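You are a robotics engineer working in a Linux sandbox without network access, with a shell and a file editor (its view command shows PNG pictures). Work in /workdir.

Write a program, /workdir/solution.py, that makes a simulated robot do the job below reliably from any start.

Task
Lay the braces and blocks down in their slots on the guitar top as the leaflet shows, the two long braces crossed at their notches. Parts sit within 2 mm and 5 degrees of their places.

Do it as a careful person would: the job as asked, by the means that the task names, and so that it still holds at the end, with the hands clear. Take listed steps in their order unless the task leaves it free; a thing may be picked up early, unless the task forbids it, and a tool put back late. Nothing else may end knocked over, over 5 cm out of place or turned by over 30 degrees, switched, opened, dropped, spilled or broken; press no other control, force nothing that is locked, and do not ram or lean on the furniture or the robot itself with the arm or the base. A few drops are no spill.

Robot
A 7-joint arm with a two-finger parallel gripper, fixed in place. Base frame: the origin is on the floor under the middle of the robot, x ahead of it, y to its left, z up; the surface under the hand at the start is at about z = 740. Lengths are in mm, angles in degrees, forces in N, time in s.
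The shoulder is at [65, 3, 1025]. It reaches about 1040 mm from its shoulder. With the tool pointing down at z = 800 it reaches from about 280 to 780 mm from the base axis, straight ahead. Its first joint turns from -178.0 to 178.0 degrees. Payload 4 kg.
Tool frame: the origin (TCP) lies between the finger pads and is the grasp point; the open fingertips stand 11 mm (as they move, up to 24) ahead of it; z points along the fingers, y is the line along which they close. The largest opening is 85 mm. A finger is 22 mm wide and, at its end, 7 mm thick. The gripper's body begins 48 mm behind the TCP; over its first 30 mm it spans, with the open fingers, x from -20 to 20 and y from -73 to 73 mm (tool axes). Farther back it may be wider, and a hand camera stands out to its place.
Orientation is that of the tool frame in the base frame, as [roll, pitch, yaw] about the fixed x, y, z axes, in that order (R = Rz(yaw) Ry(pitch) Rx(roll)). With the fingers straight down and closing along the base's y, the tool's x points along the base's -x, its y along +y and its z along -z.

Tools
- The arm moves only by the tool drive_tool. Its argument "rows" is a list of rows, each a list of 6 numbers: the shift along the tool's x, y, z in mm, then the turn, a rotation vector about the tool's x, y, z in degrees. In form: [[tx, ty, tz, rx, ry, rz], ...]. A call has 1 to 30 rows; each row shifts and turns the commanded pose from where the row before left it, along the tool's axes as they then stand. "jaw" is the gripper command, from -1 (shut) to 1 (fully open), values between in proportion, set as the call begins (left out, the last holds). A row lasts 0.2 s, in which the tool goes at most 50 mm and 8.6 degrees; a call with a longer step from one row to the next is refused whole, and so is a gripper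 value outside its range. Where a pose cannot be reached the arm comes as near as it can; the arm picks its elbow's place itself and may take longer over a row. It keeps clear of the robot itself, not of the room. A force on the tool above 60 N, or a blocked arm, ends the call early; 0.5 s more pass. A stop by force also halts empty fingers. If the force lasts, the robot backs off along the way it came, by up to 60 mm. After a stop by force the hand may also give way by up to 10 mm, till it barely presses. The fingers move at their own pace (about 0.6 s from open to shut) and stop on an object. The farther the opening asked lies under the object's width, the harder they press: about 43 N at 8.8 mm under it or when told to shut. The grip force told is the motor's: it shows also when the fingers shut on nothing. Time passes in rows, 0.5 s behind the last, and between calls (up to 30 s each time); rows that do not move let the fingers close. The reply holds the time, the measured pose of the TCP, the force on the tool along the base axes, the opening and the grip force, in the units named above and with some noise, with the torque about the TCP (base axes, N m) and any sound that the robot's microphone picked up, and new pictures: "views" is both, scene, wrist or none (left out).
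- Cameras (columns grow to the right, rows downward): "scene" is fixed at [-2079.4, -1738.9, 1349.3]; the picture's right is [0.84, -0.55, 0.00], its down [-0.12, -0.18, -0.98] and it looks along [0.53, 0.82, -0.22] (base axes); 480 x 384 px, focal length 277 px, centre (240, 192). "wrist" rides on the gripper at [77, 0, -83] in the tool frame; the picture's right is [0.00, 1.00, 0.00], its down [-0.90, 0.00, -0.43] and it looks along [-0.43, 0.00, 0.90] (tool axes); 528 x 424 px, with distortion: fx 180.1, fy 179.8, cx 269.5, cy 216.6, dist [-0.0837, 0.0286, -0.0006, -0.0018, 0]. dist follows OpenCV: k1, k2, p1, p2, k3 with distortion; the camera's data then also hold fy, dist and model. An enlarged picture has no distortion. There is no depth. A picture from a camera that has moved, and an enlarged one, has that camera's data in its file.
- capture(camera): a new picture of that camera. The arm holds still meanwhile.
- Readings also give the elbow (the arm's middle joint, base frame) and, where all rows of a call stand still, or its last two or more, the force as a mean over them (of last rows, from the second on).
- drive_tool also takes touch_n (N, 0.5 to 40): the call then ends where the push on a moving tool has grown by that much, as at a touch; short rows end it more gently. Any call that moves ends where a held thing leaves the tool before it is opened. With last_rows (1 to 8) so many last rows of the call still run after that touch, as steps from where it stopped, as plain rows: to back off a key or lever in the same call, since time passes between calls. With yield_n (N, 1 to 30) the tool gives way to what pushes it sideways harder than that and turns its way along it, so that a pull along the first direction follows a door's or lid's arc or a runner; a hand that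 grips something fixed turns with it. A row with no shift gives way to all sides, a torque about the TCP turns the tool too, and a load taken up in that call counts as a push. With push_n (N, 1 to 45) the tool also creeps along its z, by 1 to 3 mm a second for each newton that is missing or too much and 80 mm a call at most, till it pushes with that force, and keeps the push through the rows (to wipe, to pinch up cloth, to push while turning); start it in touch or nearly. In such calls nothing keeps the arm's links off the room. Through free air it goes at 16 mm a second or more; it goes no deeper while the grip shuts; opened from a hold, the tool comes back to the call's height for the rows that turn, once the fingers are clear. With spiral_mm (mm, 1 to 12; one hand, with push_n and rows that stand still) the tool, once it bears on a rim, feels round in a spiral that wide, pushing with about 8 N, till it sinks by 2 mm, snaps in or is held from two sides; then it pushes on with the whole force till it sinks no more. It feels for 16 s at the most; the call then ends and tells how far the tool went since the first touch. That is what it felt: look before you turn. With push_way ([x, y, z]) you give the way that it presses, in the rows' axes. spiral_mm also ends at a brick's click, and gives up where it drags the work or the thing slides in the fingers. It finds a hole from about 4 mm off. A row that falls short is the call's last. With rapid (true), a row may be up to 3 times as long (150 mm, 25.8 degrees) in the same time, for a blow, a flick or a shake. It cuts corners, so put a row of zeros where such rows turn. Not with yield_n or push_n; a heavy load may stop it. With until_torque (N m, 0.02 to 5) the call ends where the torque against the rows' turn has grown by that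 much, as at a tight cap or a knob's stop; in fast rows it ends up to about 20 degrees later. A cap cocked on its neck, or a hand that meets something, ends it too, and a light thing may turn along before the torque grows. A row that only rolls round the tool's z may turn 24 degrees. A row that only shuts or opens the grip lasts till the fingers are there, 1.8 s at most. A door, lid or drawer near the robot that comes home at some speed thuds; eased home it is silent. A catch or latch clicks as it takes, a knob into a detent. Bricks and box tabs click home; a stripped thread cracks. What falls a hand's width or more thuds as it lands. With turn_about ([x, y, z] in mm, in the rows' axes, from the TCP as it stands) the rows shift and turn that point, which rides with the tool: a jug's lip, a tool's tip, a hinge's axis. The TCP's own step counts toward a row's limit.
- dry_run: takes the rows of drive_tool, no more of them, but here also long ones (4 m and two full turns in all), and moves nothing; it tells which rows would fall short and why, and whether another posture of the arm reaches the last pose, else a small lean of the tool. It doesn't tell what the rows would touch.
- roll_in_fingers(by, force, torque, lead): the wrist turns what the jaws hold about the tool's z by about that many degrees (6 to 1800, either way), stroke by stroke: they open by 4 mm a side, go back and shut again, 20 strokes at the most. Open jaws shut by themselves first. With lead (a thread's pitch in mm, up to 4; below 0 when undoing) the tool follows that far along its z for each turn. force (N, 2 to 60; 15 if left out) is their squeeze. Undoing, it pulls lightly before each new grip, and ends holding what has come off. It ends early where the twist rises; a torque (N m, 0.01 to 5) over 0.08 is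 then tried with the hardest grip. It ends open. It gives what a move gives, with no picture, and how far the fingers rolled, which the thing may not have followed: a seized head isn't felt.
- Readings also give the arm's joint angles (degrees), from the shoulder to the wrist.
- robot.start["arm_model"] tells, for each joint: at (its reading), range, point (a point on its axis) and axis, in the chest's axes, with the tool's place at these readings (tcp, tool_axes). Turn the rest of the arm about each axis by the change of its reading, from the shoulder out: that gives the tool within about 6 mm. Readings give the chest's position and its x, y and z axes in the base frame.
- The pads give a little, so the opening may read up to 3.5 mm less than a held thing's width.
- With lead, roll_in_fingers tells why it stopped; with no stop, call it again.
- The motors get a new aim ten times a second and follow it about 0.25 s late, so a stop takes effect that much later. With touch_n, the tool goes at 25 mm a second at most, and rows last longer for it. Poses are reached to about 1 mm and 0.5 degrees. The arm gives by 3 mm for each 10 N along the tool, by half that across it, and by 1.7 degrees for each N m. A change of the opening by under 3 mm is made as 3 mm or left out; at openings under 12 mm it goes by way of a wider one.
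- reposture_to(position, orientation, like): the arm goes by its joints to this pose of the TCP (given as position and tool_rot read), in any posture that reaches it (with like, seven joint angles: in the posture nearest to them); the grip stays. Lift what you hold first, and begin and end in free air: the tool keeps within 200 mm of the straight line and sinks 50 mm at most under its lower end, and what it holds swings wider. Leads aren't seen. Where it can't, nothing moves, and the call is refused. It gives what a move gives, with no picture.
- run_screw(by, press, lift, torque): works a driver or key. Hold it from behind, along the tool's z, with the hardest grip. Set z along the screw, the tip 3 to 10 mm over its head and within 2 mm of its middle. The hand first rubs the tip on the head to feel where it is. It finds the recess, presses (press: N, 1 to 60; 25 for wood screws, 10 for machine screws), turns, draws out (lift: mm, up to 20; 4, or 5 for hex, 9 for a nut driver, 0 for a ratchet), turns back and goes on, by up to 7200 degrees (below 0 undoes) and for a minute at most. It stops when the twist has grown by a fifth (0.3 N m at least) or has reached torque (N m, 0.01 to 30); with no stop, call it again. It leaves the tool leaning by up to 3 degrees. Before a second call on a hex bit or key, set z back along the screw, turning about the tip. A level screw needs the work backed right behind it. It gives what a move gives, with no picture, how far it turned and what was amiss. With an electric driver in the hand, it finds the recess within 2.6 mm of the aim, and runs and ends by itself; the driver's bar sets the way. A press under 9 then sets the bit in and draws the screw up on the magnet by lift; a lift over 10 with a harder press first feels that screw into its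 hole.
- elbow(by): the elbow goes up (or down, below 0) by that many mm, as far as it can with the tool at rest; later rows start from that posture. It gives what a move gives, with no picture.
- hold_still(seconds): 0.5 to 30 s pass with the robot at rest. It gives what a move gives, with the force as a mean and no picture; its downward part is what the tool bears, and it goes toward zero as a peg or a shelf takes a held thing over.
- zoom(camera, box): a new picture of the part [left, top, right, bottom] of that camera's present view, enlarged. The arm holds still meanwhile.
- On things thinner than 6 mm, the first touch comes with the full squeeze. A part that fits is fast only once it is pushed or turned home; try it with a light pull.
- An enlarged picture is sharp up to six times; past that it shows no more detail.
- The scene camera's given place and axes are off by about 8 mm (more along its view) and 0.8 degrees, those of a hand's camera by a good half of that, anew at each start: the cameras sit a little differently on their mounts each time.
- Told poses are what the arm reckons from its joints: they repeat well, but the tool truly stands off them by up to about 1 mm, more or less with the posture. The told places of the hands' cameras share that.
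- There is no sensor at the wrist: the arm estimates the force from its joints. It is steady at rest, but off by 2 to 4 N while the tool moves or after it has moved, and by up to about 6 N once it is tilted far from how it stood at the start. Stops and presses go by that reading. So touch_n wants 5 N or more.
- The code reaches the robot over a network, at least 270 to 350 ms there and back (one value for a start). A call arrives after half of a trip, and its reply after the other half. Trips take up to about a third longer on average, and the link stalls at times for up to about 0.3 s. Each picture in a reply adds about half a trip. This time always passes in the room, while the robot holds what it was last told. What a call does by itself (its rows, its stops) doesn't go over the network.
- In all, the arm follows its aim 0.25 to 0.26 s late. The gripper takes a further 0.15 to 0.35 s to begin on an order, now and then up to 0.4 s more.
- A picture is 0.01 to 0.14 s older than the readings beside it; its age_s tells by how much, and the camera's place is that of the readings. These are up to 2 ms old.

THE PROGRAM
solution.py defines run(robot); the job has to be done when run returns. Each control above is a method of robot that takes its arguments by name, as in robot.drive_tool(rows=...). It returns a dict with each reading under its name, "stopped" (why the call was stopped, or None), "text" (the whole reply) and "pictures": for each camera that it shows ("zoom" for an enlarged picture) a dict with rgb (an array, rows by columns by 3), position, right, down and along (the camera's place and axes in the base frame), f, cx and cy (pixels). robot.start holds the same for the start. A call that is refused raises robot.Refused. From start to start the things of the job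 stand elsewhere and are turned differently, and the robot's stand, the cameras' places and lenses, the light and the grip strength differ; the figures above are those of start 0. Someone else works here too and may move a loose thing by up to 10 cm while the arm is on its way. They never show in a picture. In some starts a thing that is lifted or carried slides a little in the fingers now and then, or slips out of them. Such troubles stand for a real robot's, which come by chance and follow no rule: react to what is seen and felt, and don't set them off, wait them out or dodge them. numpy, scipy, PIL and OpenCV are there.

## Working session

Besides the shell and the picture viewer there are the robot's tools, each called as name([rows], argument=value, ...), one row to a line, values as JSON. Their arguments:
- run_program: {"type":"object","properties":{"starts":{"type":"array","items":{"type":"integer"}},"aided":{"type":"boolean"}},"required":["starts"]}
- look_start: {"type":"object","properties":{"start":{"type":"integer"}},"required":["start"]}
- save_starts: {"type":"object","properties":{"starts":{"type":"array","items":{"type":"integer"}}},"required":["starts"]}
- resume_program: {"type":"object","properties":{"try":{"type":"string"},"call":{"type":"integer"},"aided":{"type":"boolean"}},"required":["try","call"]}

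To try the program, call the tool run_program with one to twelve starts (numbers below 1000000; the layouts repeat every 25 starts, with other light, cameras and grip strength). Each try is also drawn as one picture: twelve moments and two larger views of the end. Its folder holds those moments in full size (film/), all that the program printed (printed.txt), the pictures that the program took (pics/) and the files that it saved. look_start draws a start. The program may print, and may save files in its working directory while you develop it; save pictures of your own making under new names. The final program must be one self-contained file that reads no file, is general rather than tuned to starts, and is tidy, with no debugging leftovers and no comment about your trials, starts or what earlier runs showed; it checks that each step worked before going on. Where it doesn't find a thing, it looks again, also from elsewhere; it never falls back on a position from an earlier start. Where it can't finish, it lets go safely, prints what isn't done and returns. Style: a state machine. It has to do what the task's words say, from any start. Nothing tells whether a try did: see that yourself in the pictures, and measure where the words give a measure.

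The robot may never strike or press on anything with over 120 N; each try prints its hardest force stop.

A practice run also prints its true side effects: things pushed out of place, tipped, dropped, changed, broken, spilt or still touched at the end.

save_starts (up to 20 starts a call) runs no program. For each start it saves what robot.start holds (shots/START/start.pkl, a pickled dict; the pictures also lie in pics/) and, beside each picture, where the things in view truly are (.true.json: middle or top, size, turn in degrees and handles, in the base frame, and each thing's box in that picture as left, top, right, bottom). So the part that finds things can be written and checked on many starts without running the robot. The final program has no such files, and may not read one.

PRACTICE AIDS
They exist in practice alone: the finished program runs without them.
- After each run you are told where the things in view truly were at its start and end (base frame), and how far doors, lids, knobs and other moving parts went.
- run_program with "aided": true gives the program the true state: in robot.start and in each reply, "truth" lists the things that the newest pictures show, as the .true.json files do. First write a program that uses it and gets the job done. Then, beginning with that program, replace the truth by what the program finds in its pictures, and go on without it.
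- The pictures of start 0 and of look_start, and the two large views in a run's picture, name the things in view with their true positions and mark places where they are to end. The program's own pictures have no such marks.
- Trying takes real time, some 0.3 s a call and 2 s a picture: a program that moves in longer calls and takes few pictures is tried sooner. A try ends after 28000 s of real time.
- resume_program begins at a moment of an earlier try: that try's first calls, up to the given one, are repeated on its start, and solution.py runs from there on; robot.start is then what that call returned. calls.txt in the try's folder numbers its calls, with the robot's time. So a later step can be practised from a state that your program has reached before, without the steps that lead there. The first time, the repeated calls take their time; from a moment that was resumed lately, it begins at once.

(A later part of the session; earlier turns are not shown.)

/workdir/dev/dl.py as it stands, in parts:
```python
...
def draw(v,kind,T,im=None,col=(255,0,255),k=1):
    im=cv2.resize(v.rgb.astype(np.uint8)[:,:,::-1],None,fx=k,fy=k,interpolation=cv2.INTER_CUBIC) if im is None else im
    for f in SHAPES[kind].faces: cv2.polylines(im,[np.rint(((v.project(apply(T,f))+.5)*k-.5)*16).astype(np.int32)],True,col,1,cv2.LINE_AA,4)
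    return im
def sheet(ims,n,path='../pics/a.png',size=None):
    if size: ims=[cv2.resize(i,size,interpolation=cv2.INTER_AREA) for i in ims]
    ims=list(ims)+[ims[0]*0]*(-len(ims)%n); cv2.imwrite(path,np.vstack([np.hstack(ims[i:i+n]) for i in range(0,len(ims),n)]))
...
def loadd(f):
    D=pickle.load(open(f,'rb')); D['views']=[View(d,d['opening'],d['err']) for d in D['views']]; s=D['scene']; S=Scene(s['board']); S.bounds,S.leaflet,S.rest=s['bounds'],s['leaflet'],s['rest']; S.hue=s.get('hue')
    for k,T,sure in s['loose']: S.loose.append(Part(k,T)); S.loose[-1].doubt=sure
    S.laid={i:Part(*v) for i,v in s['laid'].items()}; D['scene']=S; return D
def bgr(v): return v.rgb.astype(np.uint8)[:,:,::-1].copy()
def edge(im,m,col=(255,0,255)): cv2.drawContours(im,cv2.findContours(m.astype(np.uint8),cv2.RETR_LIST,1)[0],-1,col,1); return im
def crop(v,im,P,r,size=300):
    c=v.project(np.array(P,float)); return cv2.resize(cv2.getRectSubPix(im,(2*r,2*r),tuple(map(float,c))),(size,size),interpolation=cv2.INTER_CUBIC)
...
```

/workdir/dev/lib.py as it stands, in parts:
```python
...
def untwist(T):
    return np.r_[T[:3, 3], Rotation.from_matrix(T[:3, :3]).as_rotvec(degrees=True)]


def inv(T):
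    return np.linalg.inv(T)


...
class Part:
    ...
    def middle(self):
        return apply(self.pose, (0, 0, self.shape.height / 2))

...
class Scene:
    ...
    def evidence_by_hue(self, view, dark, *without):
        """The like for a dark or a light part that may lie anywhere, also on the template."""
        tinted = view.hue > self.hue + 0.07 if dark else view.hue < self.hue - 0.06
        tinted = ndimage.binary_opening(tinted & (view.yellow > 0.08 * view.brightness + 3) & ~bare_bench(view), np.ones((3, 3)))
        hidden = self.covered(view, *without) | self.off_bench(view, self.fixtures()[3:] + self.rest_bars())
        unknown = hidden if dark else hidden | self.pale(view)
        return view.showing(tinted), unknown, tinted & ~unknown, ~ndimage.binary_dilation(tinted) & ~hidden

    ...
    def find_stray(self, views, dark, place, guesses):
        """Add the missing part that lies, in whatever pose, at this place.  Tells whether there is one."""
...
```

```bash
cd /workdir/dev && sed -n 1,360p p6_job.py
```

```text
# ------------------------------------------------------------------ the job
# Stations over the board: x, y, the camera's side, lean and distance.
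OVER_BOARD = [(-20, 0, 0, 22, 300), (0, 0, 100, 15, 260), (0, 90, 50, 0, 190),
              (0, -90, -50, 0, 190), (0, 0, -100, 15, 260)]
# Stations over the bench: x, y and lean.
OVER_BENCH = [(-70, -200, 3), (-70, -440, 3), (90, -440, 25), (90, -200, 25),
              (90, 200, 25), (90, 410, 25), (-70, 410, 3), (-70, 200, 3)]


class GiveUp(Exception):
    """The job cannot be finished."""


def squared(held, shape, opening):
    """The pose in the tool frame once the pads have squared the part up, and its axis between them."""
    axis = int(np.argmax(np.abs(held[1, :3]) - np.abs(shape.size - opening - 0.3) / 6))
    normal, middle = held[:3, axis] * np.copysign(1, held[1, axis]), apply(held, (0, 0, shape.height / 2))
    pivot = middle - np.outer(held[:3, 0], held[:3, 0]) @ middle * (axis != 0)
    turn = np.cross(normal, (0, 1, 0))
    turn *= np.degrees(np.arccos(np.clip(normal[1], -1, 1))) / (np.linalg.norm(turn) + 1e-12)
    return pose(pivot * (1, 0, 1)) @ twist(np.r_[0, 0, 0, turn]) @ pose(-pivot) @ held, axis


def search_pattern(shape, step, turning=True):
    """Small shifts and turns of a part, in the order in which they are worth trying."""
    moves = itertools.product((0, 1, -1, 2, -2, 3, -3), (0, 1, -1), (0, 1, -1) if turning and shape.length > 100 else (0,))
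    return [pose((1.15 * step * x, step * y, 0), np.degrees(1.8 * step * turn / shape.length))
            for x, y, turn in sorted(moves, key=lambda m: 0.7 * abs(m[0]) ** 1.5 + abs(m[1]) + 1.3 * abs(m[2]))]


class Job:
    """A state machine: each state is a method that returns the next state."""

    def __init__(self, robot):
        self.robot, self.arm = robot, Arm(robot)
        self.scene = self.planner = None
        self.slot = self.part = self.grasp = self.held = self.seat = self.stroke = None
        self.sightings, self.searches, self.tries = 0, 0, collections.Counter()
        self.bench_views, self.bad_places = [], []
        self.review_due, self.doubtful, self.vouched = False, [], set()

    def run(self):
        state = self.find_template
        while state is not None:
            try:
                log('state', state.__name__)
                state = state()
            except (Blocked, self.robot.Refused) as trouble:
                log('TROUBLE', trouble)
                state = self.recover
            except GiveUp as reason:
                self.give_up(reason)
                state = None

    def count(self, what, limit):
        self.tries[what] += 1
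        if self.tries[what] > limit:
            raise GiveUp(what)
        return self.tries[what]

    # -------------------------------------------------------------- helpers
    def travel(self, goal, opening=None):
        points = None if self.held is None else apply(self.held, self.part.shape.points[::3])
        goals = self.planner.route(goal, None if self.held is None else self.part, points, opening)
        if goals is None:
            raise Blocked("no free way")
        self.arm.move(*goals, **({} if opening is None else {"jaw": jaw_for(opening)}))
        log('   at', np.round(self.arm.reply["joint angles"]).astype(int).tolist())

    def retreat(self, side=None):
        """Draw the hand up and in, clear of everything, and unwind the arm towards the template."""
        arm = self.arm
        arm.command, bearing = arm.tool, arm.bearing(arm.tool, 0)
        lifts = [raised(arm.tool, by) for by in (8, 30, 60) if arm.tool[2, 3] < arm.shoulder[2]] or [arm.tool]
        way = arm.shoulder + apply(pose(yaw=bearing), (370, 0, 60)) - lifts[-1][:3, 3]
        steps = int(np.linalg.norm(way) / 35) + 1
        arm.drive(lifts + [shifted(lifts[-1], way * (i + 1) / steps) for i in range(steps)])
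        if side is None:
            side = bearing if self.scene is None else arm.bearing(self.scene.board, 0)
        rest = hand(arm.shoulder + apply(pose(yaw=side), (400, 0, 45)), side, 15)
        try:
            arm.unwind(rest)
        except self.robot.Refused:
            arm.move(rest)

    def within_reach(self, T):
        """T, shifted to or from the shoulder as far as the arm needs."""
        outward = np.r_[(T[:3, 3] - self.arm.shoulder)[:2], 0]
        outward /= np.linalg.norm(outward)
        options = (shifted(T, outward * by) for by in sorted(range(-300, 301, 10), key=abs))
        return next((option for option in options if self.arm.reaches(option, 4)), T)

    def look_at(self, *solids, margin=12.0):
        """An enlarged picture of these solids."""
        points = np.vstack(solids)
        return self.arm.look(np.vstack([points + step for step in corners((-margin, -margin, 0), (margin, margin, 1))]))

    def visit_sides(self, part, back=0.0):
        """Go to each side of the part in turn, for a slanting look from that far `back`."""
        frame, board = stance(part)[0], self.scene.board
        frame = pose(frame[:3, 3], heading(board) + wrap(heading(frame) - heading(board), 180))
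        first = 1 if apply(inv(frame), board[:3, 3])[1] < 0 else -1
        for side in (first, -first):
            stations = (self.within_reach(aimed(apply(frame, (-back, aside * side, 0)), yaw, 15, 190 + back / 2))
                        for aside in (85, 50, 15, -40, -120) for yaw in (heading(frame), heading(board)))
            station = next((T for T in stations if self.planner.route(T, opening=85) is not None), None)
            if station is not None:
                self.travel(station, 85)
            yield side

    def next_slot(self):
        return next((slot for slot in range(len(SLOTS)) if slot not in self.scene.laid), None)

    def look_round(self, dark, place, guesses):
        """Look at a place from four sides, for a missing part that may lie there in any pose."""
        scene, views = self.scene, []
        size = 25 + max(SHAPES[kind].length for kind in scene.missing() if SHAPES[kind].dark == dark) / 2
        for side in ((1, 1), (-1, 1), (-1, -1), (1, -1)):
            turned = hand((0, 0, 0), heading(scene.board), 8)
            eyes = (place + scene.board[:3, :3] @ (x * side[0], y * side[1], 175) for x in (90, 55, 20) for y in (90, 45, 0))
            stations = (self.within_reach(shifted(turned, eye - apply(turned, CAMERA_PLACE))) for eye in eyes)
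            station = next((T for T in stations if self.planner.route(T, opening=85) is not None), None)
            if station is not None:
                self.travel(station, 85)
                views.append(self.look_at([place], margin=max(size, 60)))
                views[-1].displace(inv(self.drift(views[-1])))
        slot = self.next_slot()
        seat = self.seat_of(slot)
        if np.linalg.norm(seat[:3, 3] - place) < size:
            guesses = guesses + [(LOWER if SLOTS[slot][0] == UPPER else SLOTS[slot][0], seat)]
        log('   round', place.round(), dump=dict(views=views, scene=scene, dark=dark, place=place, guesses=guesses))
        if views:
            scene.find_stray(views, dark, place, guesses)

    def seat_of(self, slot):
        """The pose that the part is to have; the upper brace goes by the lower one's notch."""
        seat = slot_pose(self.scene.board, slot)
        if SLOTS[slot][0] == UPPER:
            miss = apply(self.scene.laid[slot - 1].pose, (NOTCH_AT, 0, 0)) - apply(seat, (NOTCH_AT, 0, 0))
            seat = shifted(seat, np.r_[np.clip(miss[:2], -0.7, 0.7), 0])
        return seat

    def drift(self, view):
        """How the board is displaced in this view, which is what the arm is off by here."""
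        board, marks = register(view, self.scene.board, self.scene.covered(view),
                                (1.5, 1.5, FIXED, FIXED, FIXED, 0.15), (2.5, 1.5, 1))
        log('   reg', untwist(inv(self.scene.board) @ board).round(2), len(marks[0]), round(marks[3], 2))
        return board @ inv(self.scene.board) if len(marks[0]) > 15 else np.eye(4)

    def sight(self, tool, opening):
        """Look at the loose part from over this pose.  Gives its displacement, None if it is gone."""
        scene, part = self.scene, self.part
        self.travel(raised(tool, ABOVE), opening)
        view = self.look_at(part.solid(), margin=20)
        astray = scene.on_board(part.solid())
        evidence = scene.evidence_by_hue(view, part.shape.dark, part) if astray else scene.evidence(view, part)
        T, _, truth = scene.judge([evidence], part.kind, part.pose, (2, 1.5) if astray else (5, 3, 1.5))
        if astray and np.mean(view.lookup(evidence[3], view.project(apply(part.pose, part.shape.points)))) < 0.25:
            T, truth = part.pose, 1.0
        log('   look', untwist(inv(part.pose) @ T).round(2)[[0, 1, 5]], round(truth, 2), dump=dict(views=[view], scene=scene, kind=part.kind, pose=part.pose))
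        if truth < 0.75 or np.linalg.norm(T[:3, 3] - part.pose[:3, 3]) > 6:
            scene.loose.remove(part)
            return None
        change, part.pose = T @ inv(part.pose), T
        return change

    def measure_held(self, view, reaches):
        """Find the part's place in the fingers."""
        part, scene = self.part, self.scene
        hidden = scene.covered(view, part, margin=1) | scene.wooden(view)
        part.pose, share = fit_part([(view, hidden)], part.kind, self.arm.tool @ self.held,
                                    (3, 0.7, FIXED, FIXED, FIXED, 0.5), reaches)
        log('   inhand', untwist(inv(self.arm.tool @ self.held) @ part.pose).round(2)[[0, 1, 5]], round(share, 2), self.arm.opening, dump=dict(views=[view], held=self.held, kind=part.kind, scene=scene))
        self.held = inv(self.arm.tool) @ part.pose

    def hop(self, goal, clear):
        """Lift the hand to `clear` over the goal's height, and take it across to over the goal."""
        arm = self.arm
        lift = raised(arm.tool, max(0.0, goal[2, 3] + clear - arm.tool[2, 3]))
        if arm.drive(arm.path([lift, raised(goal, clear)], 20)) or self.has_dropped():
            raise Blocked(arm.reply["stopped"])

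    def touch_down(self, T, clear, doubt=np.inf):
        """Take the held part to `clear` over the pose T and feel it down.  Gives its height over T."""
        self.hop(T @ inv(self.held), clear)
        return self.press(T @ inv(self.held), doubt)

    def press(self, goal, doubt=np.inf):
        """Feel down to a touch, twice if it comes higher than `doubt`.  Gives the height over the goal."""
        arm = self.arm
        for _ in range(2):
            touched = arm.feel(raised(goal, -22), 9, 2)
            log('   touch', untwist(inv(goal) @ arm.tool).round(2), arm.reply["force"])
            if not touched or self.has_dropped():
                raise Blocked("nothing was felt")
            if arm.tool[2, 3] - goal[2, 3] < doubt:
                break
        return arm.tool[2, 3] - goal[2, 3]

    def pressing_pose(self, yaw):
        """The shut hand's pose on the middle of the part, once that is home."""
        top = self.scene.level + SLOT_FLOOR + self.part.shape.height
        return hand((*self.seat[:2, 3], top + tip_length(0)), yaw)

    def has_dropped(self):
        return self.held is not None and self.arm.opening < max(self.grasp.width - 3.5, 1.0)

    def let_go(self, opening, lift=ABOVE):
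        arm = self.arm
        arm.set_jaws(min(opening, 85), 3)
        self.held = None
        arm.move(raised(arm.tool, 8), raised(arm.tool, lift))

    def seen_in_slot(self, slot, views):
        """Whether the views show the laid part in its slot; its pose is brought up to date."""
        scene, part = self.scene, self.scene.laid[slot]
        seat = max(seatings(part.kind, slot_pose(scene.board, slot)), key=lambda T: T[:3, 0] @ part.pose[:3, 0])
        sights = [(view, scene.covered(view, part, margin=1) | scene.wooden(view, slot)) for view in views]
        T, share = fit_part(sights, part.kind, seat, (2, 2, FIXED, FIXED, FIXED, 2), (2.5, 1.5, 1), SLOT_DEPTH + 0.2)
        wrong = allowed = 0
        for view, hidden in sights:
            mask = cv2.erode(view.paint_part(part.kind, T).astype(np.uint8), np.ones((3, 3), np.uint8)) > 0
            telling = mask & ~hidden & (part.shape.dark | ~scene.wooden(view))
            wrong += (telling & ((view.blueness > 0.02) | (part.shape.dark & (view.hue < scene.hue)))).sum()
            allowed += 0.4 * telling.sum() + 0.03 * mask.sum()
        miss = untwist(inv(seat) @ T)
        log('   check', miss.round(2)[[0, 1, 5]], round(share, 2), 'wrong', wrong, int(allowed), 'slot', slot)
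        good = share > 0.35 and wrong <= allowed and (np.abs(miss[[0, 1, 5]]) < (2.8, 2.2, 4)).all()
        part.pose = T if good else seat
        return good

    def board_views(self, stations):
        """Pictures of the template, each set right by the slots' rims."""
        views = []
        for station in stations:
            self.travel(self.within_reach(station), 85)
            views.append(self.arm.look(box=[100, 70, 430, 335]))
            views[-1].displace(inv(self.drift(views[-1])))
        log('   seen', dump=dict(views=views, scene=self.scene, slot=self.slot))
        return views

    # -------------------------------------------------------------- states: getting to know the bench
    def find_template(self):
        arm = self.arm
        attempt = self.count("the template was not found", 8)
        patch = blue_patch(View(self.robot.start["pictures"]["wrist"], arm.opening, np.zeros(6)))
        x, y = (1, 0) if patch is None else patch.mean(0) - arm.shoulder[:2]
        side = np.degrees(np.arctan2(y, x)) + (0, 0, 45, -45, 90, -90, 20, -20)[attempt - 1]
        self.retreat(side)
        view = arm.look(box=[0, 0, *PICTURE_SIZE])
        patch = blue_patch(view)
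        if patch is None:
            return self.find_template
        guess = pose((*cv2.minAreaRect(patch)[0], BENCH_Z), side)
        self.seat = place_template(view, guess, 60, np.arange(-180, 180, 4.0))
        return self.calibrate

    def calibrate(self):
        arm, board, views, boards = self.arm, self.seat, [], []
        for station in board_stations(board):
            arm.move(station, jaw=1)
            views.append(arm.look(box=[100, 70, 430, 335]))
            boards.append(place_template(views[-1], board, 24, np.arange(-4, 4.1, 1.0)))
        found = calibrate(views, boards, BENCH_Z)
        if found is None:
            return self.find_template
        over_mat = hand(apply(found[0], (60, 45, MAT_TOP + tip_length(0))), heading(board))
        arm.move(raised(over_mat, 60), raised(over_mat, 15), jaw=-1)
        touched = arm.feel(raised(over_mat, -10), 9) and arm.feel(raised(over_mat, -10), 9)
        level = arm.tool[2, 3] - tip_length(0) - MAT_TOP
        arm.move(raised(over_mat, 120))
        found = calibrate(views, boards, level) if touched and abs(level - BENCH_Z) < 5 else None
        if found is None:
            return self.find_template
        log('level', level, found[1].round(2))
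        self.scene, arm.mount_error = Scene(found[0]), found[1]
        self.planner = Planner(arm, self.scene)
        return self.survey

    def survey(self):
        arm, scene, views = self.arm, self.scene, []
        again = self.count("parts were not found where they had been seen", 40) - 1
        sway = np.array([np.sin(2.4 * again), np.sin(1.3 * again)]) * (30, 25)
        for x, y, lean in OVER_BENCH:
            target = apply(scene.board, (x + sway[0], y + sway[1], 0))
            station = self.within_reach(aimed(target, heading(scene.board), lean, 330))
            if scene.bounds is None or views:
                arm.move(station, jaw=1)
            else:
                self.travel(station)
                arm.set_jaws(85, 3)
            views.append(arm.look(box=[45, 0, 485, 353]))
        if scene.leaflet is None:
            scene.map_bench(views)
        scene.drop_moved(views)
        scene.find_parts(views, fallen=again > 0)
        self.bench_views = views
        log('found', len(scene.loose), [p.kind[:6] + f' {p.pose[2, 2]:.2f}' for p in scene.loose if p.doubt == 'stance'], dump=dict(views=views, scene=scene))
        return self.choose

    def search(self):
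        """Look for missing parts on the template, and in odd poses on the bench."""
        scene, slot = self.scene, self.next_slot()
        views = self.bench_views + self.board_views(board_stations(scene.board))
        traces = scene.traces(views)[:3] + [(SHAPES[SLOTS[slot][0]].dark, self.seat_of(slot)[:3, 3])]
        log('   traces', [(d, p.round()) for d, p in traces])
        for dark, place in traces:
            if any(SHAPES[kind].dark == dark for kind in scene.missing()):
                self.look_round(dark, place, [])
        return self.choose

    # -------------------------------------------------------------- states: taking a part
    def choose(self):
        """Settle whatever is in doubt or astray, before the next slot has its turn."""
        scene = self.scene
        self.count("the work does not get on", 400)
        self.part = next((p for p in scene.loose if p.doubt == "stance"), None)
        if self.part is not None:
            return self.examine
        self.searches = self.searches + 1 if scene.missing() else 0
        if 0 < self.searches <= 6:
            return self.survey if self.searches % 2 else self.search
        self.slot = self.next_slot()
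        self.part = next((p for p in scene.loose if scene.on_board(p.solid())), None)
        if self.part is not None:
            return self.clear_template
        if self.doubtful:
            return self.inspect
        if self.review_due:
            return self.review
        return self.finish if self.slot is None else self.select

    def select(self):
        """Pick the part for the slot, and what to do with it first."""
        scene, kind = self.scene, SLOTS[self.slot][0]
        standing = [p for p in scene.loose if is_level(p) and p.pose[2, 2] > 0.5]
        parts = [p for p in standing if p.kind == kind and p.doubt is None]
        for purpose in (LAY, MOVE) if parts else ():
            options = [(*self.planner.grasp(p, purpose, self.seat_of(self.slot)), p) for p in parts]
            cost, self.grasp, self.part = min(options, key=lambda option: option[0])
            if self.grasp is not None:
                log('SLOT', self.slot, kind, 'cost', round(cost, 1), [round(float(v)) for v in self.grasp[1:-1]], purpose[:4], np.round(hand_angles(inv(self.part.pose) @ self.grasp.tool)))
                return self.approach
        if parts:
            return self.make_room
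        for part in scene.loose:
            if part.kind == kind or (kind, part.kind) == (UPPER, LOWER):
                self.part = part
                if part.doubt == "notch" or part not in standing:
                    return self.read_notch if part in standing else self.stand_up
        self.count(f"the {kind} was not found", 2)
        scene.loose.clear()
        self.searches = 0
        return self.choose

    def examine(self):
        """Look closely, from two sides, at a part that has been disturbed."""
        scene, part = self.scene, self.part
```

```bash
cd /workdir/dev && sed -n 361,700p p6_job.py; cat devlog.py dl.py ed.py lg.sh
```

```text
        if scene.on_board(part.solid()):
            scene.loose.remove(part)
            self.look_round(part.shape.dark, part.middle, [(part.kind, part.pose)])
            return self.choose
        views = [self.look_at(part.solid(), margin=35) for _ in self.visit_sides(part, 10 + 0.3 * part.shape.length)]
        scene.loose.remove(part)
        scene.drop_moved(views)
        known = len(scene.loose)
        scene.find_parts(views, fallen=True, close=True)
        if part.doubt == "stance" and part.kind in scene.missing():
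            T, _, truth = scene.judge([scene.evidence(view) for view in views], part.kind, part.pose)
            if truth > 0.7:
                scene.add(part.kind, T, None)
        log('examined', [(p.kind, p.pose[2, :3].round(2), (p.middle - part.middle).round()) for p in scene.loose[known:]], dump=dict(views=views, scene=scene))
        return self.choose

    def read_notch(self):
        """Tell the long braces and their ends apart, by a slanting look at the middle."""
        part, scene = self.part, self.scene
        for _ in self.visit_sides(part):
            view = self.look_at(apply(part.pose, corners((-45, -5, 0), (45, 5, 16))))
            _, unknown, _, bare = scene.evidence(view, part)
            T, _ = fit_part([(view, unknown)], LOWER, part.pose, (FIXED, 4, FIXED, FIXED, FIXED, 2), (4, 2))
            options = [(kind, T @ pose(yaw=turn)) for kind in (LOWER, UPPER) for turn in (0, 180)]
            masks = [view.paint_part(*option) for option in options]
            notches = [np.any(masks, 0) & ~mask for mask in masks]
            open_share = [(notch & bare).sum() / max(notch.sum(), 1) for notch in notches]
            log('   notch', np.round(open_share, 2), dump=dict(views=[view], scene=scene, pose=T))
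            second, best = np.argsort(open_share)[-2:]
            if open_share[best] > open_share[second] + 0.25:
                (part.kind, part.pose), part.doubt = options[best], None
                return self.choose
        self.count("the long braces cannot be told apart", 6)
        scene.loose.remove(part)
        return self.choose

    def approach(self):
        """Look at the part from over it, and come down round it."""
        arm = self.arm
        self.count(f"the {SLOTS[self.slot][0]} would not go into slot {self.slot + 1}", 16)
        self.planner.failed.append(self.grasp.tool)
        change = self.sight(self.grasp.tool, self.grasp.opening)
        if change is None:
            self.planner.failed.pop()
            return self.choose
        tool = change @ self.grasp.tool
        arm.move(raised(tool, ABOVE - 12))
        if arm.descend(tool, (7, 4, 0)):
            arm.feel(tool, 7, 3)
        log('   down', untwist(inv(tool) @ arm.tool).round(2), arm.reply["stopped"])
        if arm.tool[2, 3] < tool[2, 3] + 1.5:
            return self.grip
        points = apply(inv(arm.tool) @ self.part.pose, self.part.shape.points)
        deep_enough = points[np.abs(points[:, 0]) < FINGER_HALF, 2].min(initial=99) < tip_length(self.grasp.width) - 4
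        arm.move(raised(arm.tool, 0.8 if deep_enough else ABOVE))
        self.part.doubt = None if deep_enough else "stance"
        return self.grip if deep_enough else self.choose

    def grip(self):
        arm, part, grasp = self.arm, self.part, self.grasp
        arm.set_jaws(0, 3)
        log('   grip', arm.opening, arm.reply["gripper_force"], arm.reply["force"])
        held, axis = squared(inv(arm.tool) @ part.pose, part.shape, arm.opening)
        width = part.shape.size[axis] if grasp.purpose == MOVE else grasp.width
        if not max(width - 3.5, 1.0) < arm.opening < min(width + (6 if grasp.purpose == MOVE else 2), grasp.opening - 2):
            self.let_go(grasp.opening)
            part.doubt = "stance"
            return self.choose
        self.planner.failed.clear()
        self.grasp, self.held, self.sightings = grasp._replace(width=width), held, 0
        if grasp.purpose != LAY:
            return self.set_down
        self.held = held @ pose(yaw=90 * (axis == 0))
        self.measure_held(self.look_at(part.solid()), (2, 1.5, 1))
        return self.carry

    # -------------------------------------------------------------- states: laying it
    def carry(self):
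        """Bring the part beside its slot, and see both in one picture."""
        arm, part = self.arm, self.part
        laying = self.planner.laying(part, self.held, self.seat_of(self.slot), self.grasp.width)
        self.sightings += 1
        if laying is None or self.sightings > 3:
            return self.set_down
        seat = laying[1]
        self.travel(self.planner.hover(part, self.held, seat))
        part.pose = arm.tool @ self.held
        view = self.look_at(part.solid(), apply(seat, part.shape.corners))
        self.measure_held(view, (5, 3, 1.5, 1))
        self.seat = self.drift(view) @ seat
        return {PLATE: self.lower, UPPER: self.cross}.get(part.kind, self.rest_on_rim)

    def rest_on_rim(self):
        """Rest the part on the mat by its slot, which levels it and tells how low it hangs."""
        arm, part = self.arm, self.part
        rest = self.planner.on_rim(part, self.held, self.seat, self.grasp.width)
        arm.move(raised(rest, HOVER - 6) @ inv(self.held))
        height = self.touch_down(rest, 7, 1.2)
        self.held = inv(arm.tool) @ raised(arm.tool @ self.held, -height)
        return self.lower if abs(height) < 1.2 else self.lift_off

    def cross(self):
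        """Lower the upper brace into the lower one's notch, turned a little for more play, onto the mat."""
        arm = self.arm
        rest = raised(self.seat, SLOT_DEPTH) @ pose((NOTCH_AT, 0, 0), -3) @ pose((-NOTCH_AT, 0, 0))
        arm.move(raised(rest, HOVER - 6) @ inv(self.held))
        for shift in search_pattern(self.part.shape, 0.8, turning=False)[:9]:
            goal = rest @ shift @ inv(self.held)
            self.hop(goal, 19)
            height = arm.tool[2, 3] - goal[2, 3] if arm.descend(goal, (15, 11, 7.5)) else self.press(goal)
            log('   cross', untwist(inv(goal) @ arm.tool).round(2))
            if height < 2.3:
                self.held = inv(arm.tool) @ raised(arm.tool @ self.held, -height)
                self.seat = self.seat @ shift
                return self.lower
        return self.lift_off

    def lower(self):
        """Feel for the slot: the part is in it once it sinks below the rim, if the fingers let it."""
        part, rim = self.part, SLOT_DEPTH
        fingertips = apply(inv(self.held), hand_points(round(self.grasp.width)))[:, 2].min()
        enough = min(SLOT_DEPTH, fingertips) - 0.8
        pattern = search_pattern(part.shape, 0.6 if part.kind == UPPER else 1.0)
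        for shift in pattern[:7 if self.sightings == 1 else 15]:
            height = self.touch_down(self.seat @ shift, SLOT_DEPTH + 1.5)
            if rim - height > enough or enough < 1.0:
                return self.release
            rim = min(rim, height) if rim - height < 0.8 else rim
        return self.lift_off

    def lift_off(self):
        """Lift the part straight off the template, to measure it again; or the brace that it is to cross."""
        self.arm.move(raised(self.arm.tool, HOVER))
        self.review_due |= self.part.kind == UPPER
        return self.set_down if self.part.kind == UPPER else self.carry

    def release(self):
        self.part.pose = self.arm.tool @ self.held
        self.vouched.discard(self.slot)
        self.let_go(self.grasp.width + RELEASE, 15 + self.part.shape.height / 2)
        return self.press_home

    def press_home(self):
        """Press on the part with the shut fingers, whose height tells whether it is home."""
        arm, part = self.arm, self.part
        goal = self.pressing_pose(hand_angles(arm.tool)[0])
        arm.move(raised(goal, 10))
        arm.set_jaws(0, 3)
        height = self.press(goal, 0.9)
        for sweep in (3.0, 4.5):
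            if 0.9 < height < SLOT_DEPTH + 1.5:
                legs = [(0, 0), (1, 0), (-1, 0), (0, 0), (0, 0.6), (0, -0.6), (0, 0)]
                arm.drive(arm.path([goal @ pose((sweep * x, sweep * y, 5 - height)) for x, y in legs]
                                   + [raised(goal, height + 3)], 3))
                height = self.press(goal)
        arm.move(raised(arm.tool, 8), raised(goal, ABOVE), jaw=jaw_for(part.shape.width + RELEASE))
        if not -1.8 < height <= 0.9:
            part.doubt = "stance"
            return self.choose
        self.scene.loose.remove(part)
        self.scene.laid[self.slot] = part
        self.review_due |= self.next_slot() is None
        return self.check

    def check(self):
        """See that the part has stayed in its slot."""
        view = self.look_at(self.part.solid(), margin=25)
        view.displace(inv(self.drift(view)))
        log('   seen', dump=dict(views=[view], scene=self.scene, slot=self.slot))
        if not self.seen_in_slot(self.slot, [view]) and self.slot not in self.vouched:
            self.doubtful.append(self.slot)
        return self.choose

    def inspect(self):
        """Look at a doubtful slot from two sides."""
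        scene, slot = self.scene, self.doubtful[-1]
        target = raised(slot_pose(scene.board, slot), 5)[:3, 3]
        views = self.board_views(aimed(target, heading(scene.board) + yaw, 10, 200) for yaw in (-70, 70))
        if not self.seen_in_slot(self.doubtful.pop(), views):
            scene.loose.append(scene.laid.pop(slot))
            scene.loose[-1].doubt = "stance"
        return self.choose

    def review(self):
        """Look over the whole template with the hand clear of it."""
        views = self.board_views(board_stations(self.scene.board)[::-1])
        self.doubtful = [slot for slot in self.scene.laid if not self.seen_in_slot(slot, views) and slot not in self.vouched]
        self.review_due = False
        return self.choose

    def finish(self):
        self.arm.move(raised(self.arm.tool, 30))
        print("All braces and blocks lie in their slots.")

    # -------------------------------------------------------------- states: getting a part within reach
    def clear_template(self):
        """Press home a stray part that has come to lie in the slot; take any other off the template."""
        part, kind = self.part, SLOTS[self.slot][0]
        self.review_due = True
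        for seat in seatings(part.kind, self.seat_of(self.slot)) + [self.seat_of(self.slot) @ pose(yaw=180)]:
            miss = np.abs(untwist(inv(seat) @ part.pose))
            if part.shape.size.tolist() == SHAPES[kind].size.tolist() and (miss < (3, 3, 2.5, 15, 6, 6)).all():
                if self.tries["found in", self.slot] < 2:
                    self.tries["found in", self.slot] += 1
                    self.seat, part.kind, part.doubt = self.seat_of(self.slot), kind, None
                    part.pose = self.seat
                    self.vouched.add(self.slot)
                    yaw = heading(self.scene.board) + wrap(heading(seat) - heading(self.scene.board), 180)
                    self.travel(raised(self.pressing_pose(yaw), HOVER), part.shape.width + RELEASE)
                    return self.press_home
        self.grasp = self.planner.grasp(part, MOVE)[1]
        log('   clear', part.kind, untwist(inv(self.scene.board) @ part.pose).round(), self.grasp and np.round(self.grasp[1:-1]))
        return self.make_room if self.grasp is None else self.approach

    def set_down(self):
        """Put the part down in the open, to take it anew."""
        arm, part = self.arm, self.part
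        unsure = self.grasp.purpose == TURN or self.scene.on_board(part.solid()) or not is_level(part)
        place = self.planner.free_place(part, self.held, self.grasp, self.bad_places)
        if place is None:
            raise GiveUp(f"there is no room to set the {part.kind} down")
        self.travel(raised(place, 25))
        if self.press(place, 5.5) > 5.5:
            self.count("the bench is not clear", 4)
            self.bad_places.append(place[:3, 3])
            return self.set_down
        part.pose = arm.tool @ self.held
        frame, _ = stance(part)
        part.pose = pose((*frame[:2, 3], self.scene.level), heading(frame)) @ inv(frame) @ part.pose
        if unsure or part.pose[2, 2] < 0.5:
            part.doubt = "stance"
        arm.move(raised(arm.tool, 1.2))
        self.let_go(arm.opening + RELEASE + 2)
        return self.choose

    def stand_up(self):
        """Turn a fallen part over in the hand or by a push, or first bring it to where that can be done."""
        part = self.part
        if is_level(part) and stance(part)[0][2, 3] < self.scene.level + 2:
            self.grasp = self.planner.grasp(part, TURN)[1]
            if self.grasp is not None:
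                return self.approach
            self.stroke = self.planner.tipping(part)
            if self.stroke is not None:
                return self.push
        self.grasp = self.planner.grasp(part, MOVE)[1]
        return self.make_room if self.grasp is None else self.approach

    def make_room(self):
        """Nudge a part that cannot be gripped into the open, or else take its neighbour away."""
        part = self.part
        self.stroke = self.planner.nudge(part)
        if self.stroke is not None and self.tries["nudges", self.slot] < 3:
            self.tries["nudges", self.slot] += 1
            return self.push

        def gap(other):
            return np.linalg.norm(apply(other.pose, other.shape.points[::4])[:, None]
                                  - apply(part.pose, part.shape.points[::4]), axis=2).min()

        for other in sorted((p for p in self.scene.loose if p is not part and gap(p) < 40), key=gap):
            self.part, self.grasp = other, self.planner.grasp(other, MOVE)[1]
            if self.grasp is not None:
                return self.approach
        raise GiveUp(f"the {part.kind} cannot be reached")

    def push(self):
        """Make the planned stroke with the shut fingers, its height taken from a touch on the bench."""
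        arm = self.arm
        self.count(f"the {SLOTS[self.slot][0]} would not go into slot {self.slot + 1}", 16)
        change = self.sight(self.stroke.start, 60)
        if change is None:
            return self.choose
        start, end = change @ self.stroke.start, change @ self.stroke.end
        arm.move(raised(start, 45), jaw=-1)
        arm.set_jaws(0, 3)
        arm.move(raised(start, 25))
        height = self.press(start, 2.0)
        if height < 2.0:
            end = raised(end, height)
            arm.move(raised(start, end[2, 3] - start[2, 3]))
            arm.feel(end, 9, 2)
            log('   pushed', untwist(inv(end) @ arm.tool).round(2), arm.reply["stopped"])
            arm.drive([shifted(raised(arm.command, end[2, 3] - arm.command[2, 3]), step) for step in self.stroke.arc], touch_n=30)
            log('   arc', arm.reply["force"], arm.reply["stopped"])
            self.part.pose = shifted(self.part.pose, (end - start)[:3, 3] * (0.6, 0.6, 0))
        arm.move(raised(arm.tool, 8), raised(arm.tool, ABOVE))
        return self.examine

    # -------------------------------------------------------------- states: trouble
    def recover(self):
        """Get clear after a move that went wrong, and see whether the part is still held."""
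        arm = self.arm
        log('   opening', arm.opening, arm.tool[:3, 3].round())
        if self.has_dropped():
            self.scene.loose.remove(self.part)
            self.held = None
        else:
            self.count("the arm was blocked again and again", 12)
        if self.scene is None:
            return self.find_template
        self.retreat()
        return self.choose if self.held is None else self.set_down

    def give_up(self, reason):
        """Put down what is held, draw the hand clear and tell what is left to do."""
        arm = self.arm
        for step in (self.set_down, self.lower_and_open):
            with contextlib.suppress(Blocked, GiveUp, self.robot.Refused):
                if self.held is not None:
                    step()
        with contextlib.suppress(Blocked, self.robot.Refused):
            self.retreat()
        laid = {} if self.scene is None else self.scene.laid
        print(f"Not finished: {reason}. Not laid:",
              ", ".join(kind for slot, (kind, *_) in enumerate(SLOTS) if slot not in laid))

    def lower_and_open(self):
        arm = self.arm
        arm.command = arm.tool
        arm.feel(raised(arm.tool, self.scene.level - arm.tool[2, 3]), 9, 5)
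        self.let_go(arm.opening + 20)


def board_stations(board):
    return [aimed(apply(board, (x, y, MAT_TOP)), heading(board) + yaw, lean, distance)
            for x, y, yaw, lean, distance in OVER_BOARD]


def run(robot):
    Job(robot).run()


# ---- dev
import pickle as _pk, time as _tm
_N=[0]; _JOB=[]
def _pic(v):
    M=v.tool@MOUNT
    return dict(rgb=v.rgb.astype(np.uint8),f=v.focal[0],cx=v.centre[0]+.5,cy=v.centre[1]+.5,position=M[:3,3],right=M[:3,0],down=M[:3,1],along=M[:3,2],opening=v.opening,err=untwist(inv(M)@v.camera))
def _scene(S):
    return dict(board=S.board,bounds=S.bounds,leaflet=S.leaflet,rest=S.rest,hue=S.hue,loose=[(p.kind,p.pose,p.doubt) for p in S.loose],laid={k:(p.kind,p.pose) for k,p in S.laid.items()})
def _tr(J,d):
    if 'held' not in d or not d['truth']: return ''
    m=J.part.middle; t=min(d['truth'],key=lambda t:np.linalg.norm(m-t['centre']))
    return f" truth {((t['centre']-m)@J.arm.tool[:3,:3]).round(1)} {wrap(t['yaw']-heading(J.part.pose),180):.0f} tilt {t.get('tilt')}"
def log(*a,dump=None):
    J=_JOB[0]; tag=''
    if dump:
        _N[0]+=1; d=dict(dump); d['views']=[_pic(v) for v in d['views']]; d['scene']=_scene(d['scene']); d['truth']=J.arm.last_truth
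        tag=f' #{_N[0]}'+_tr(J,d); _pk.dump(d,open(f'd{_N[0]:03d}.pkl','wb'))
    with np.printoptions(suppress=True,linewidth=200), open('log.txt','a') as f: print(f"{J.arm.reply['time_s']:6.1f}",*a,tag,file=f)
def run(robot):
    J=Job(robot); _JOB.append(J); J.arm.last_truth=None; z=robot.zoom
    class R:
        def __getattr__(s,k): return getattr(robot,k)
        def zoom(s,**k):
            r=z(**k); J.arm.last_truth=r.get('truth'); return r
    J.arm.robot=R()
    J.run()
from lib import *
import json,glob,pickle
def load(f,err,opening=85):
    d=json.load(open(f[:-4]+'.json')); d['rgb']=cv2.imread(f)[:,:,::-1]; return View(d,opening,err)
def draw(v,kind,T,im=None,col=(255,0,255),k=1):
    im=cv2.resize(v.rgb.astype(np.uint8)[:,:,::-1],None,fx=k,fy=k,interpolation=cv2.INTER_CUBIC) if im is None else im
    for f in SHAPES[kind].faces: cv2.polylines(im,[np.rint(((v.project(apply(T,f))+.5)*k-.5)*16).astype(np.int32)],True,col,1,cv2.LINE_AA,4)
    return im
def sheet(ims,n,path='../pics/a.png',size=None):
    if size: ims=[cv2.resize(i,size,interpolation=cv2.INTER_AREA) for i in ims]
    ims=list(ims)+[ims[0]*0]*(-len(ims)%n); cv2.imwrite(path,np.vstack([np.hstack(ims[i:i+n]) for i in range(0,len(ims),n)]))
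def truth(s):
    th={}
    for c in ('scene','wrist'):
        for t in json.load(open(f'../shots/{s%25}/pics/000_{c}.true.json'))['things']: th[(t['name'],tuple(t['centre']))]=t
    return list(th.values())
def loadd(f):
    D=pickle.load(open(f,'rb')); D['views']=[View(d,d['opening'],d['err']) for d in D['views']]; s=D['scene']; S=Scene(s['board']); S.bounds,S.leaflet,S.rest=s['bounds'],s['leaflet'],s['rest']; S.hue=s.get('hue')
    for k,T,sure in s['loose']: S.loose.append(Part(k,T)); S.loose[-1].doubt=sure
    S.laid={i:Part(*v) for i,v in s['laid'].items()}; D['scene']=S; return D
def bgr(v): return v.rgb.astype(np.uint8)[:,:,::-1].copy()
def edge(im,m,col=(255,0,255)): cv2.drawContours(im,cv2.findContours(m.astype(np.uint8),cv2.RETR_LIST,1)[0],-1,col,1); return im
def crop(v,im,P,r,size=300):
    c=v.project(np.array(P,float)); return cv2.resize(cv2.getRectSubPix(im,(2*r,2*r),tuple(map(float,c))),(size,size),interpolation=cv2.INTER_CUBIC)
log=lambda *a,**k:None
def sub(f,a,b,n=1):
    s=open(f).read(); assert s.count(a)>=1,(f,a[:60]); assert n==0 or s.count(a)==n,(f,a[:60],s.count(a)); open(f,'w').write(s.replace(a,b))
def between(f,a,b,new):
    s=open(f).read(); i=s.index(a); j=s.index(b,i); open(f,'w').write(s[:i]+new+s[j:])
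#!/bin/sh
# usage: lg.sh run [pattern]
grep -vE "   at |state (choose|approach|grip|carry|rest_on_rim|lower|release|press_home|check)" /workdir/runs/$1/log.txt | grep -E "${2:-.}" | sed 's/array(//g; s/  */ /g; s/stopped in row \([0-9]*\): the force on the tool changed.*/touch\1/' | cut -c1-${3:-130}
```

```bash
cd /workdir/dev && ./lg.sh 028_start16 . 200 | tail -70 | head -50; ls ../runs/028_start16 | head -80
```

```text
1425.9 reg [-0.4 -0.46 -0. 0. 0. 0.09] 541 0.91 
1430.8 reg [-0.5 0.48 0. 0. 0. 0.02] 658 0.96 
1434.8 reg [ 0.1 0.01 0. 0. -0. 0.06] 974 0.97 
1434.8 seen #79
1434.8 traces [(True, [367., 329., 757.])), (True, [412., 299., 751.]))] 
1442.2 reg [ 0.58 0.35 -0. 0. -0. 0.21] 287 0.81 
1445.4 reg [-0.34 1.02 -0. 0. 0. 0.16] 279 0.79 
1448.4 reg [-0.59 0.15 -0. -0. 0. 0.19] 328 0.9 
1451.6 reg [ 0.22 -0.07 -0. -0. 0. 0.02] 340 0.9 
1451.6 round [367. 329. 757.] #80
1451.6 strays 7164 [('bridg', 8985, np.float64(0.74)), ('bridg', 9236, np.float64(0.76)), ('bridg', 8661, np.float64(0.71)), ('bridg', 5334, np.float64(0.59))] 
1451.6 state clear_template 
1451.6 clear bridge plate [ -16. -9. 20. -7. 1. -176.] [34. 22. 0. 0.] 
1454.8 look [ 0.78 0.2 -0.13] 0.67 #81
1454.8 state survey 
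1480.3 found 13 [] #82
1480.3 state search 
1485.5 reg [0.78 0.06 0. 0. 0. 0.05] 1005 0.96 
1490.6 reg [ 0.15 0.09 0. 0. -0. 0.05] 901 0.97 
1494.6 reg [-0.2 -0.42 -0. 0. 0. 0.12] 552 0.92 
1499.4 reg [-0.35 0.7 0. 0. 0. 0.03] 657 0.96 
1503.5 reg [-0.03 -0.08 -0. 0. 0. 0.06] 975 0.97 
1503.5 seen #83
1503.5 traces [(True, [366., 328., 757.])), (True, [412., 299., 751.]))] 
1510.9 reg [ 0.18 0.41 -0. 0. -0. 0.22] 290 0.8 
1513.9 reg [-0.52 1.16 -0. 0. 0. 0.17] 279 0.8 
1516.9 reg [-0.53 0.34 -0. -0. 0. 0.2 ] 331 0.9 
1519.9 reg [ 0.31 -0.19 -0. -0. 0. 0.02] 356 0.91 
1519.9 round [366. 328. 757.] #84
1519.9 strays 7169 [('bridg', 8635, np.float64(0.69)), ('bridg', 8636, np.float64(0.69)), ('bridg', 9243, np.float64(0.75)), ('bridg', 5822, np.float64(0.7))] 
1519.9 state clear_template 
1519.9 clear bridge plate [ -16. -9. 21. -7. 3. -176.] [34. 22. 0. 0.] 
1523.2 look [ 0.53 0.1 -0.28] 0.67 #85
1523.2 state survey 
1549.0 found 13 [] #86
1549.0 state search 
1554.2 reg [0.63 0.02 0. 0. 0. 0.07] 1004 0.97 
1559.2 reg [ 0.02 0.28 0. -0. -0. 0.07] 903 0.97 
1563.2 reg [-0.27 -0.3 -0. 0. 0. 0.09] 546 0.91 
1568.0 reg [-0.37 0.66 0. 0. 0. 0.01] 656 0.96 
1572.0 reg [ 0.05 -0.19 0. 0. 0. 0.05] 975 0.97 
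1572.0 seen #87
1572.0 traces [(True, [367., 329., 757.])), (True, [412., 299., 751.]))] 
1579.8 reg [ 0.26 0.25 -0. 0. -0. 0.18] 292 0.81 
1583.0 reg [-0.69 1.08 -0. 0. 0. 0.16] 284 0.8 
1586.0 reg [-0.74 0.13 -0. -0. 0. 0.18] 335 0.9 
1589.3 reg [ 0.14 0.07 -0. -0. 0. 0.05] 351 0.89 
1589.3 round [367. 329. 757.] #88
1589.3 strays 7054 [('bridg', 8551, np.float64(0.72)), ('bridg', 8585, np.float64(0.71)), ('bridg', 8201, np.float64(0.68)), ('bridg', 4960, np.float64(0.55))] 
1589.3 state clear_template 
calls.txt
d001.pkl
d002.pkl
d003.pkl
d004.pkl
d005.pkl
d006.pkl
d007.pkl
d008.pkl
d009.pkl
d010.pkl
d011.pkl
d012.pkl
d013.pkl
d014.pkl
d015.pkl
d016.pkl
d017.pkl
d018.pkl
d019.pkl
d020.pkl
d021.pkl
d022.pkl
d023.pkl
d024.pkl
d025.pkl
d026.pkl
d027.pkl
d028.pkl
d029.pkl
d030.pkl
d031.pkl
d032.pkl
d033.pkl
d034.pkl
d035.pkl
d036.pkl
d037.pkl
d038.pkl
d039.pkl
d040.pkl
d041.pkl
d042.pkl
d043.pkl
d044.pkl
d045.pkl
d046.pkl
d047.pkl
d048.pkl
d049.pkl
d050.pkl
d051.pkl
d052.pkl
d053.pkl
d054.pkl
d055.pkl
d056.pkl
d057.pkl
d058.pkl
d059.pkl
d060.pkl
d061.pkl
d062.pkl
d063.pkl
d064.pkl
d065.pkl
d066.pkl
d067.pkl
d068.pkl
d069.pkl
d070.pkl
d071.pkl
d072.pkl
d073.pkl
d074.pkl
d075.pkl
d076.pkl
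d077.pkl
d078.pkl
d079.pkl
```

```bash
cd /workdir/dev && cat > t43.py <<'E'
from dl import *
import sys
D=loadd(f'../runs/{sys.argv[1]}/d{int(sys.argv[2]):03d}.pkl'); S=D['scene']; ims=[]
print([(t['name'],t['centre'],t['yaw'],t.get('tilt')) for t in D['truth'] or [] if np.linalg.norm(np.array(t['centre'])-D['place'])<60])
n=len(S.loose); S.find_stray(D['views'],D['dark'],D['place'],D['guesses'])
for p in S.loose[n:]: print(p.kind,p.middle.round(1),untwist(inv(S.board)@p.pose).round(1))
new=S.loose[n:]; S.loose=S.loose[:n]
for v in D['views']:
    e=S.evidence_by_hue(v,D['dark']); im=bgr(v)
    r=int(sys.argv[3]) if len(sys.argv)>3 else 120
    ims.append(crop(v,im,D['place'],r,350))
    im=bgr(v); edge(im,e[2],(0,255,0))
    for p in new: draw(v,p.kind,p.pose,im)
    ims.append(crop(v,im,D['place'],r,350))
sheet(ims,4)
E
python t43.py 028_start16 80
```

```text
[('bridge plate', [365.0, 325.0, 760.0], 48.0, 0)]Traceback (most recent call last):
  File "/workdir/dev/t43.py", line 5, in <module>
    n=len(S.loose); S.find_stray(D['views'],D['dark'],D['place'],D['guesses'])
                    ~~~~~~~~~~~~^^^^^^^^^^^^^^^^^^^^^^^^^^^^^^^^^^^^^^^^^^^^^^
  File "/workdir/dev/lib.py", line 995, in find_stray
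    log('   strays', sizes.max(), [(k[:5], round(a), round(t, 2)) for k, _, a, t in fits])
    ^^^
NameError: name 'log' is not defined. Did you mean: 'low'?
```

View /workdir/pics/a.png

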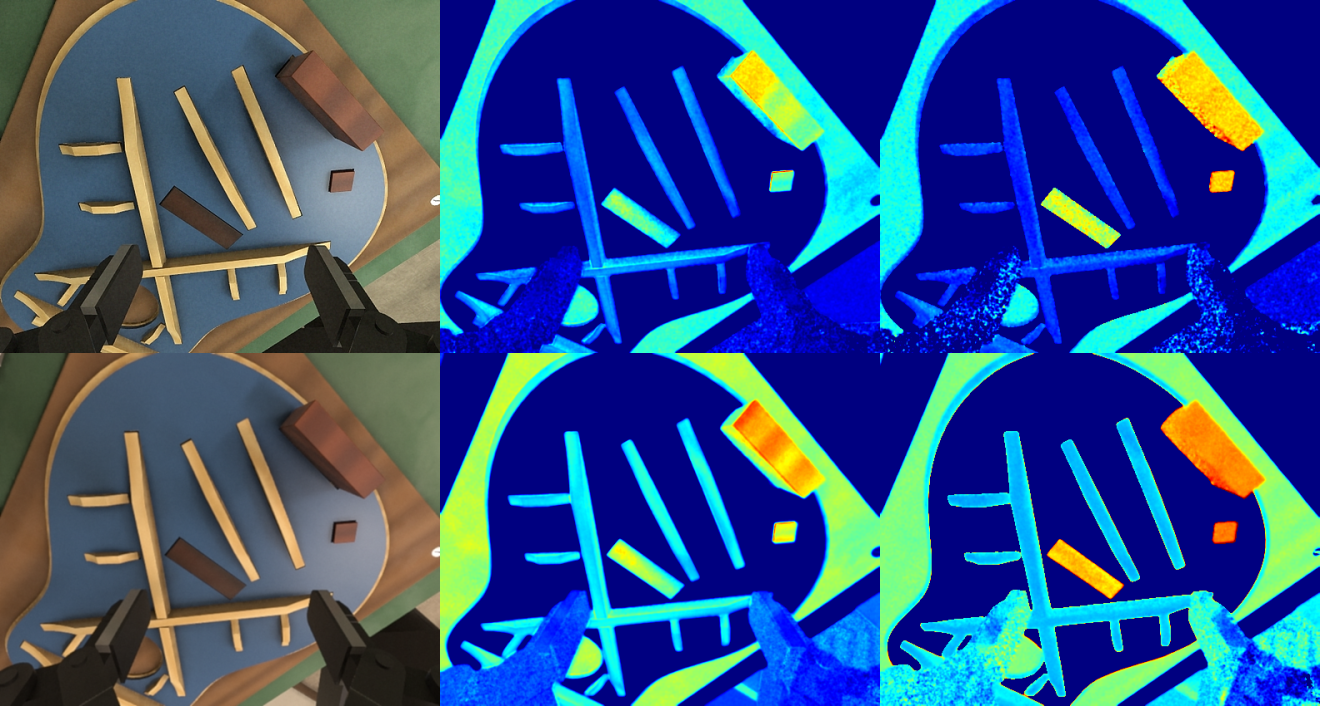

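```bash
cd /workdir/dev && echo "import lib; lib.log=lambda *a,**k: print(*a)" >> dl.py && python t43.py 028_start16 80
```

```text
[('bridge plate', [365.0, 325.0, 760.0], 48.0, 0)]
   strays 7164 [('bridg', 8985, np.float64(0.74)), ('bridg', 9236, np.float64(0.76)), ('bridg', 8661, np.float64(0.71)), ('bridg', 5334, np.float64(0.59))]
bridge plate [364.5 324.9 758.5] [ -15.7   -9.4   20.5   -6.7    1.4 -176.4]
```

View /workdir/pics/a.png

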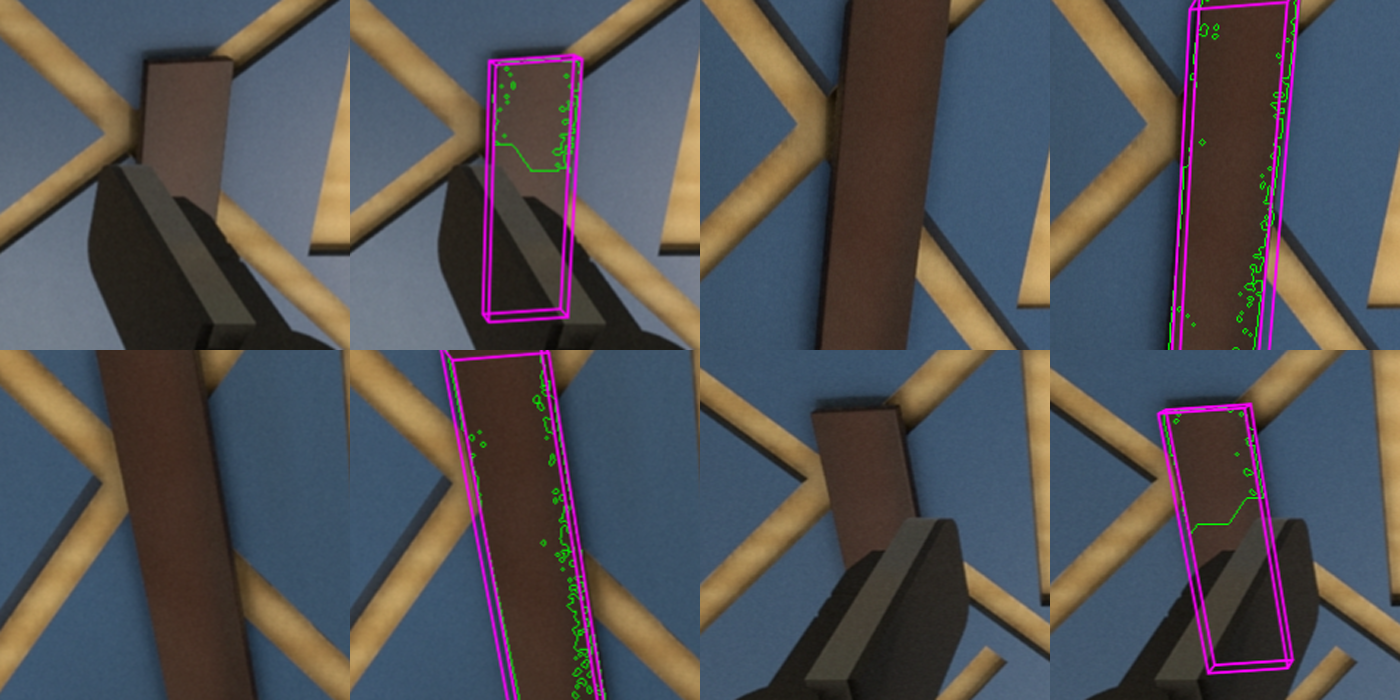

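```bash
cd /workdir/dev && cat > t44.py <<'E'
from dl import *
import sys
D=loadd(f'../runs/{sys.argv[1]}/d{int(sys.argv[2]):03d}.pkl'); S=D['scene']; ims=[]
print(S.hue)
for v in D['views']:
    ims.append(bgr(v))
    h=np.clip((v.hue-S.hue+.25)/.5,0,1); im=cv2.applyColorMap((h*255).astype(np.uint8),cv2.COLORMAP_JET); im[v.yellow<=0.08*v.brightness+3]=0; ims.append(im)
sheet(ims,4,size=(396,318))
E
python t44.py 028_start16 80
```

```text
0.52256984
```

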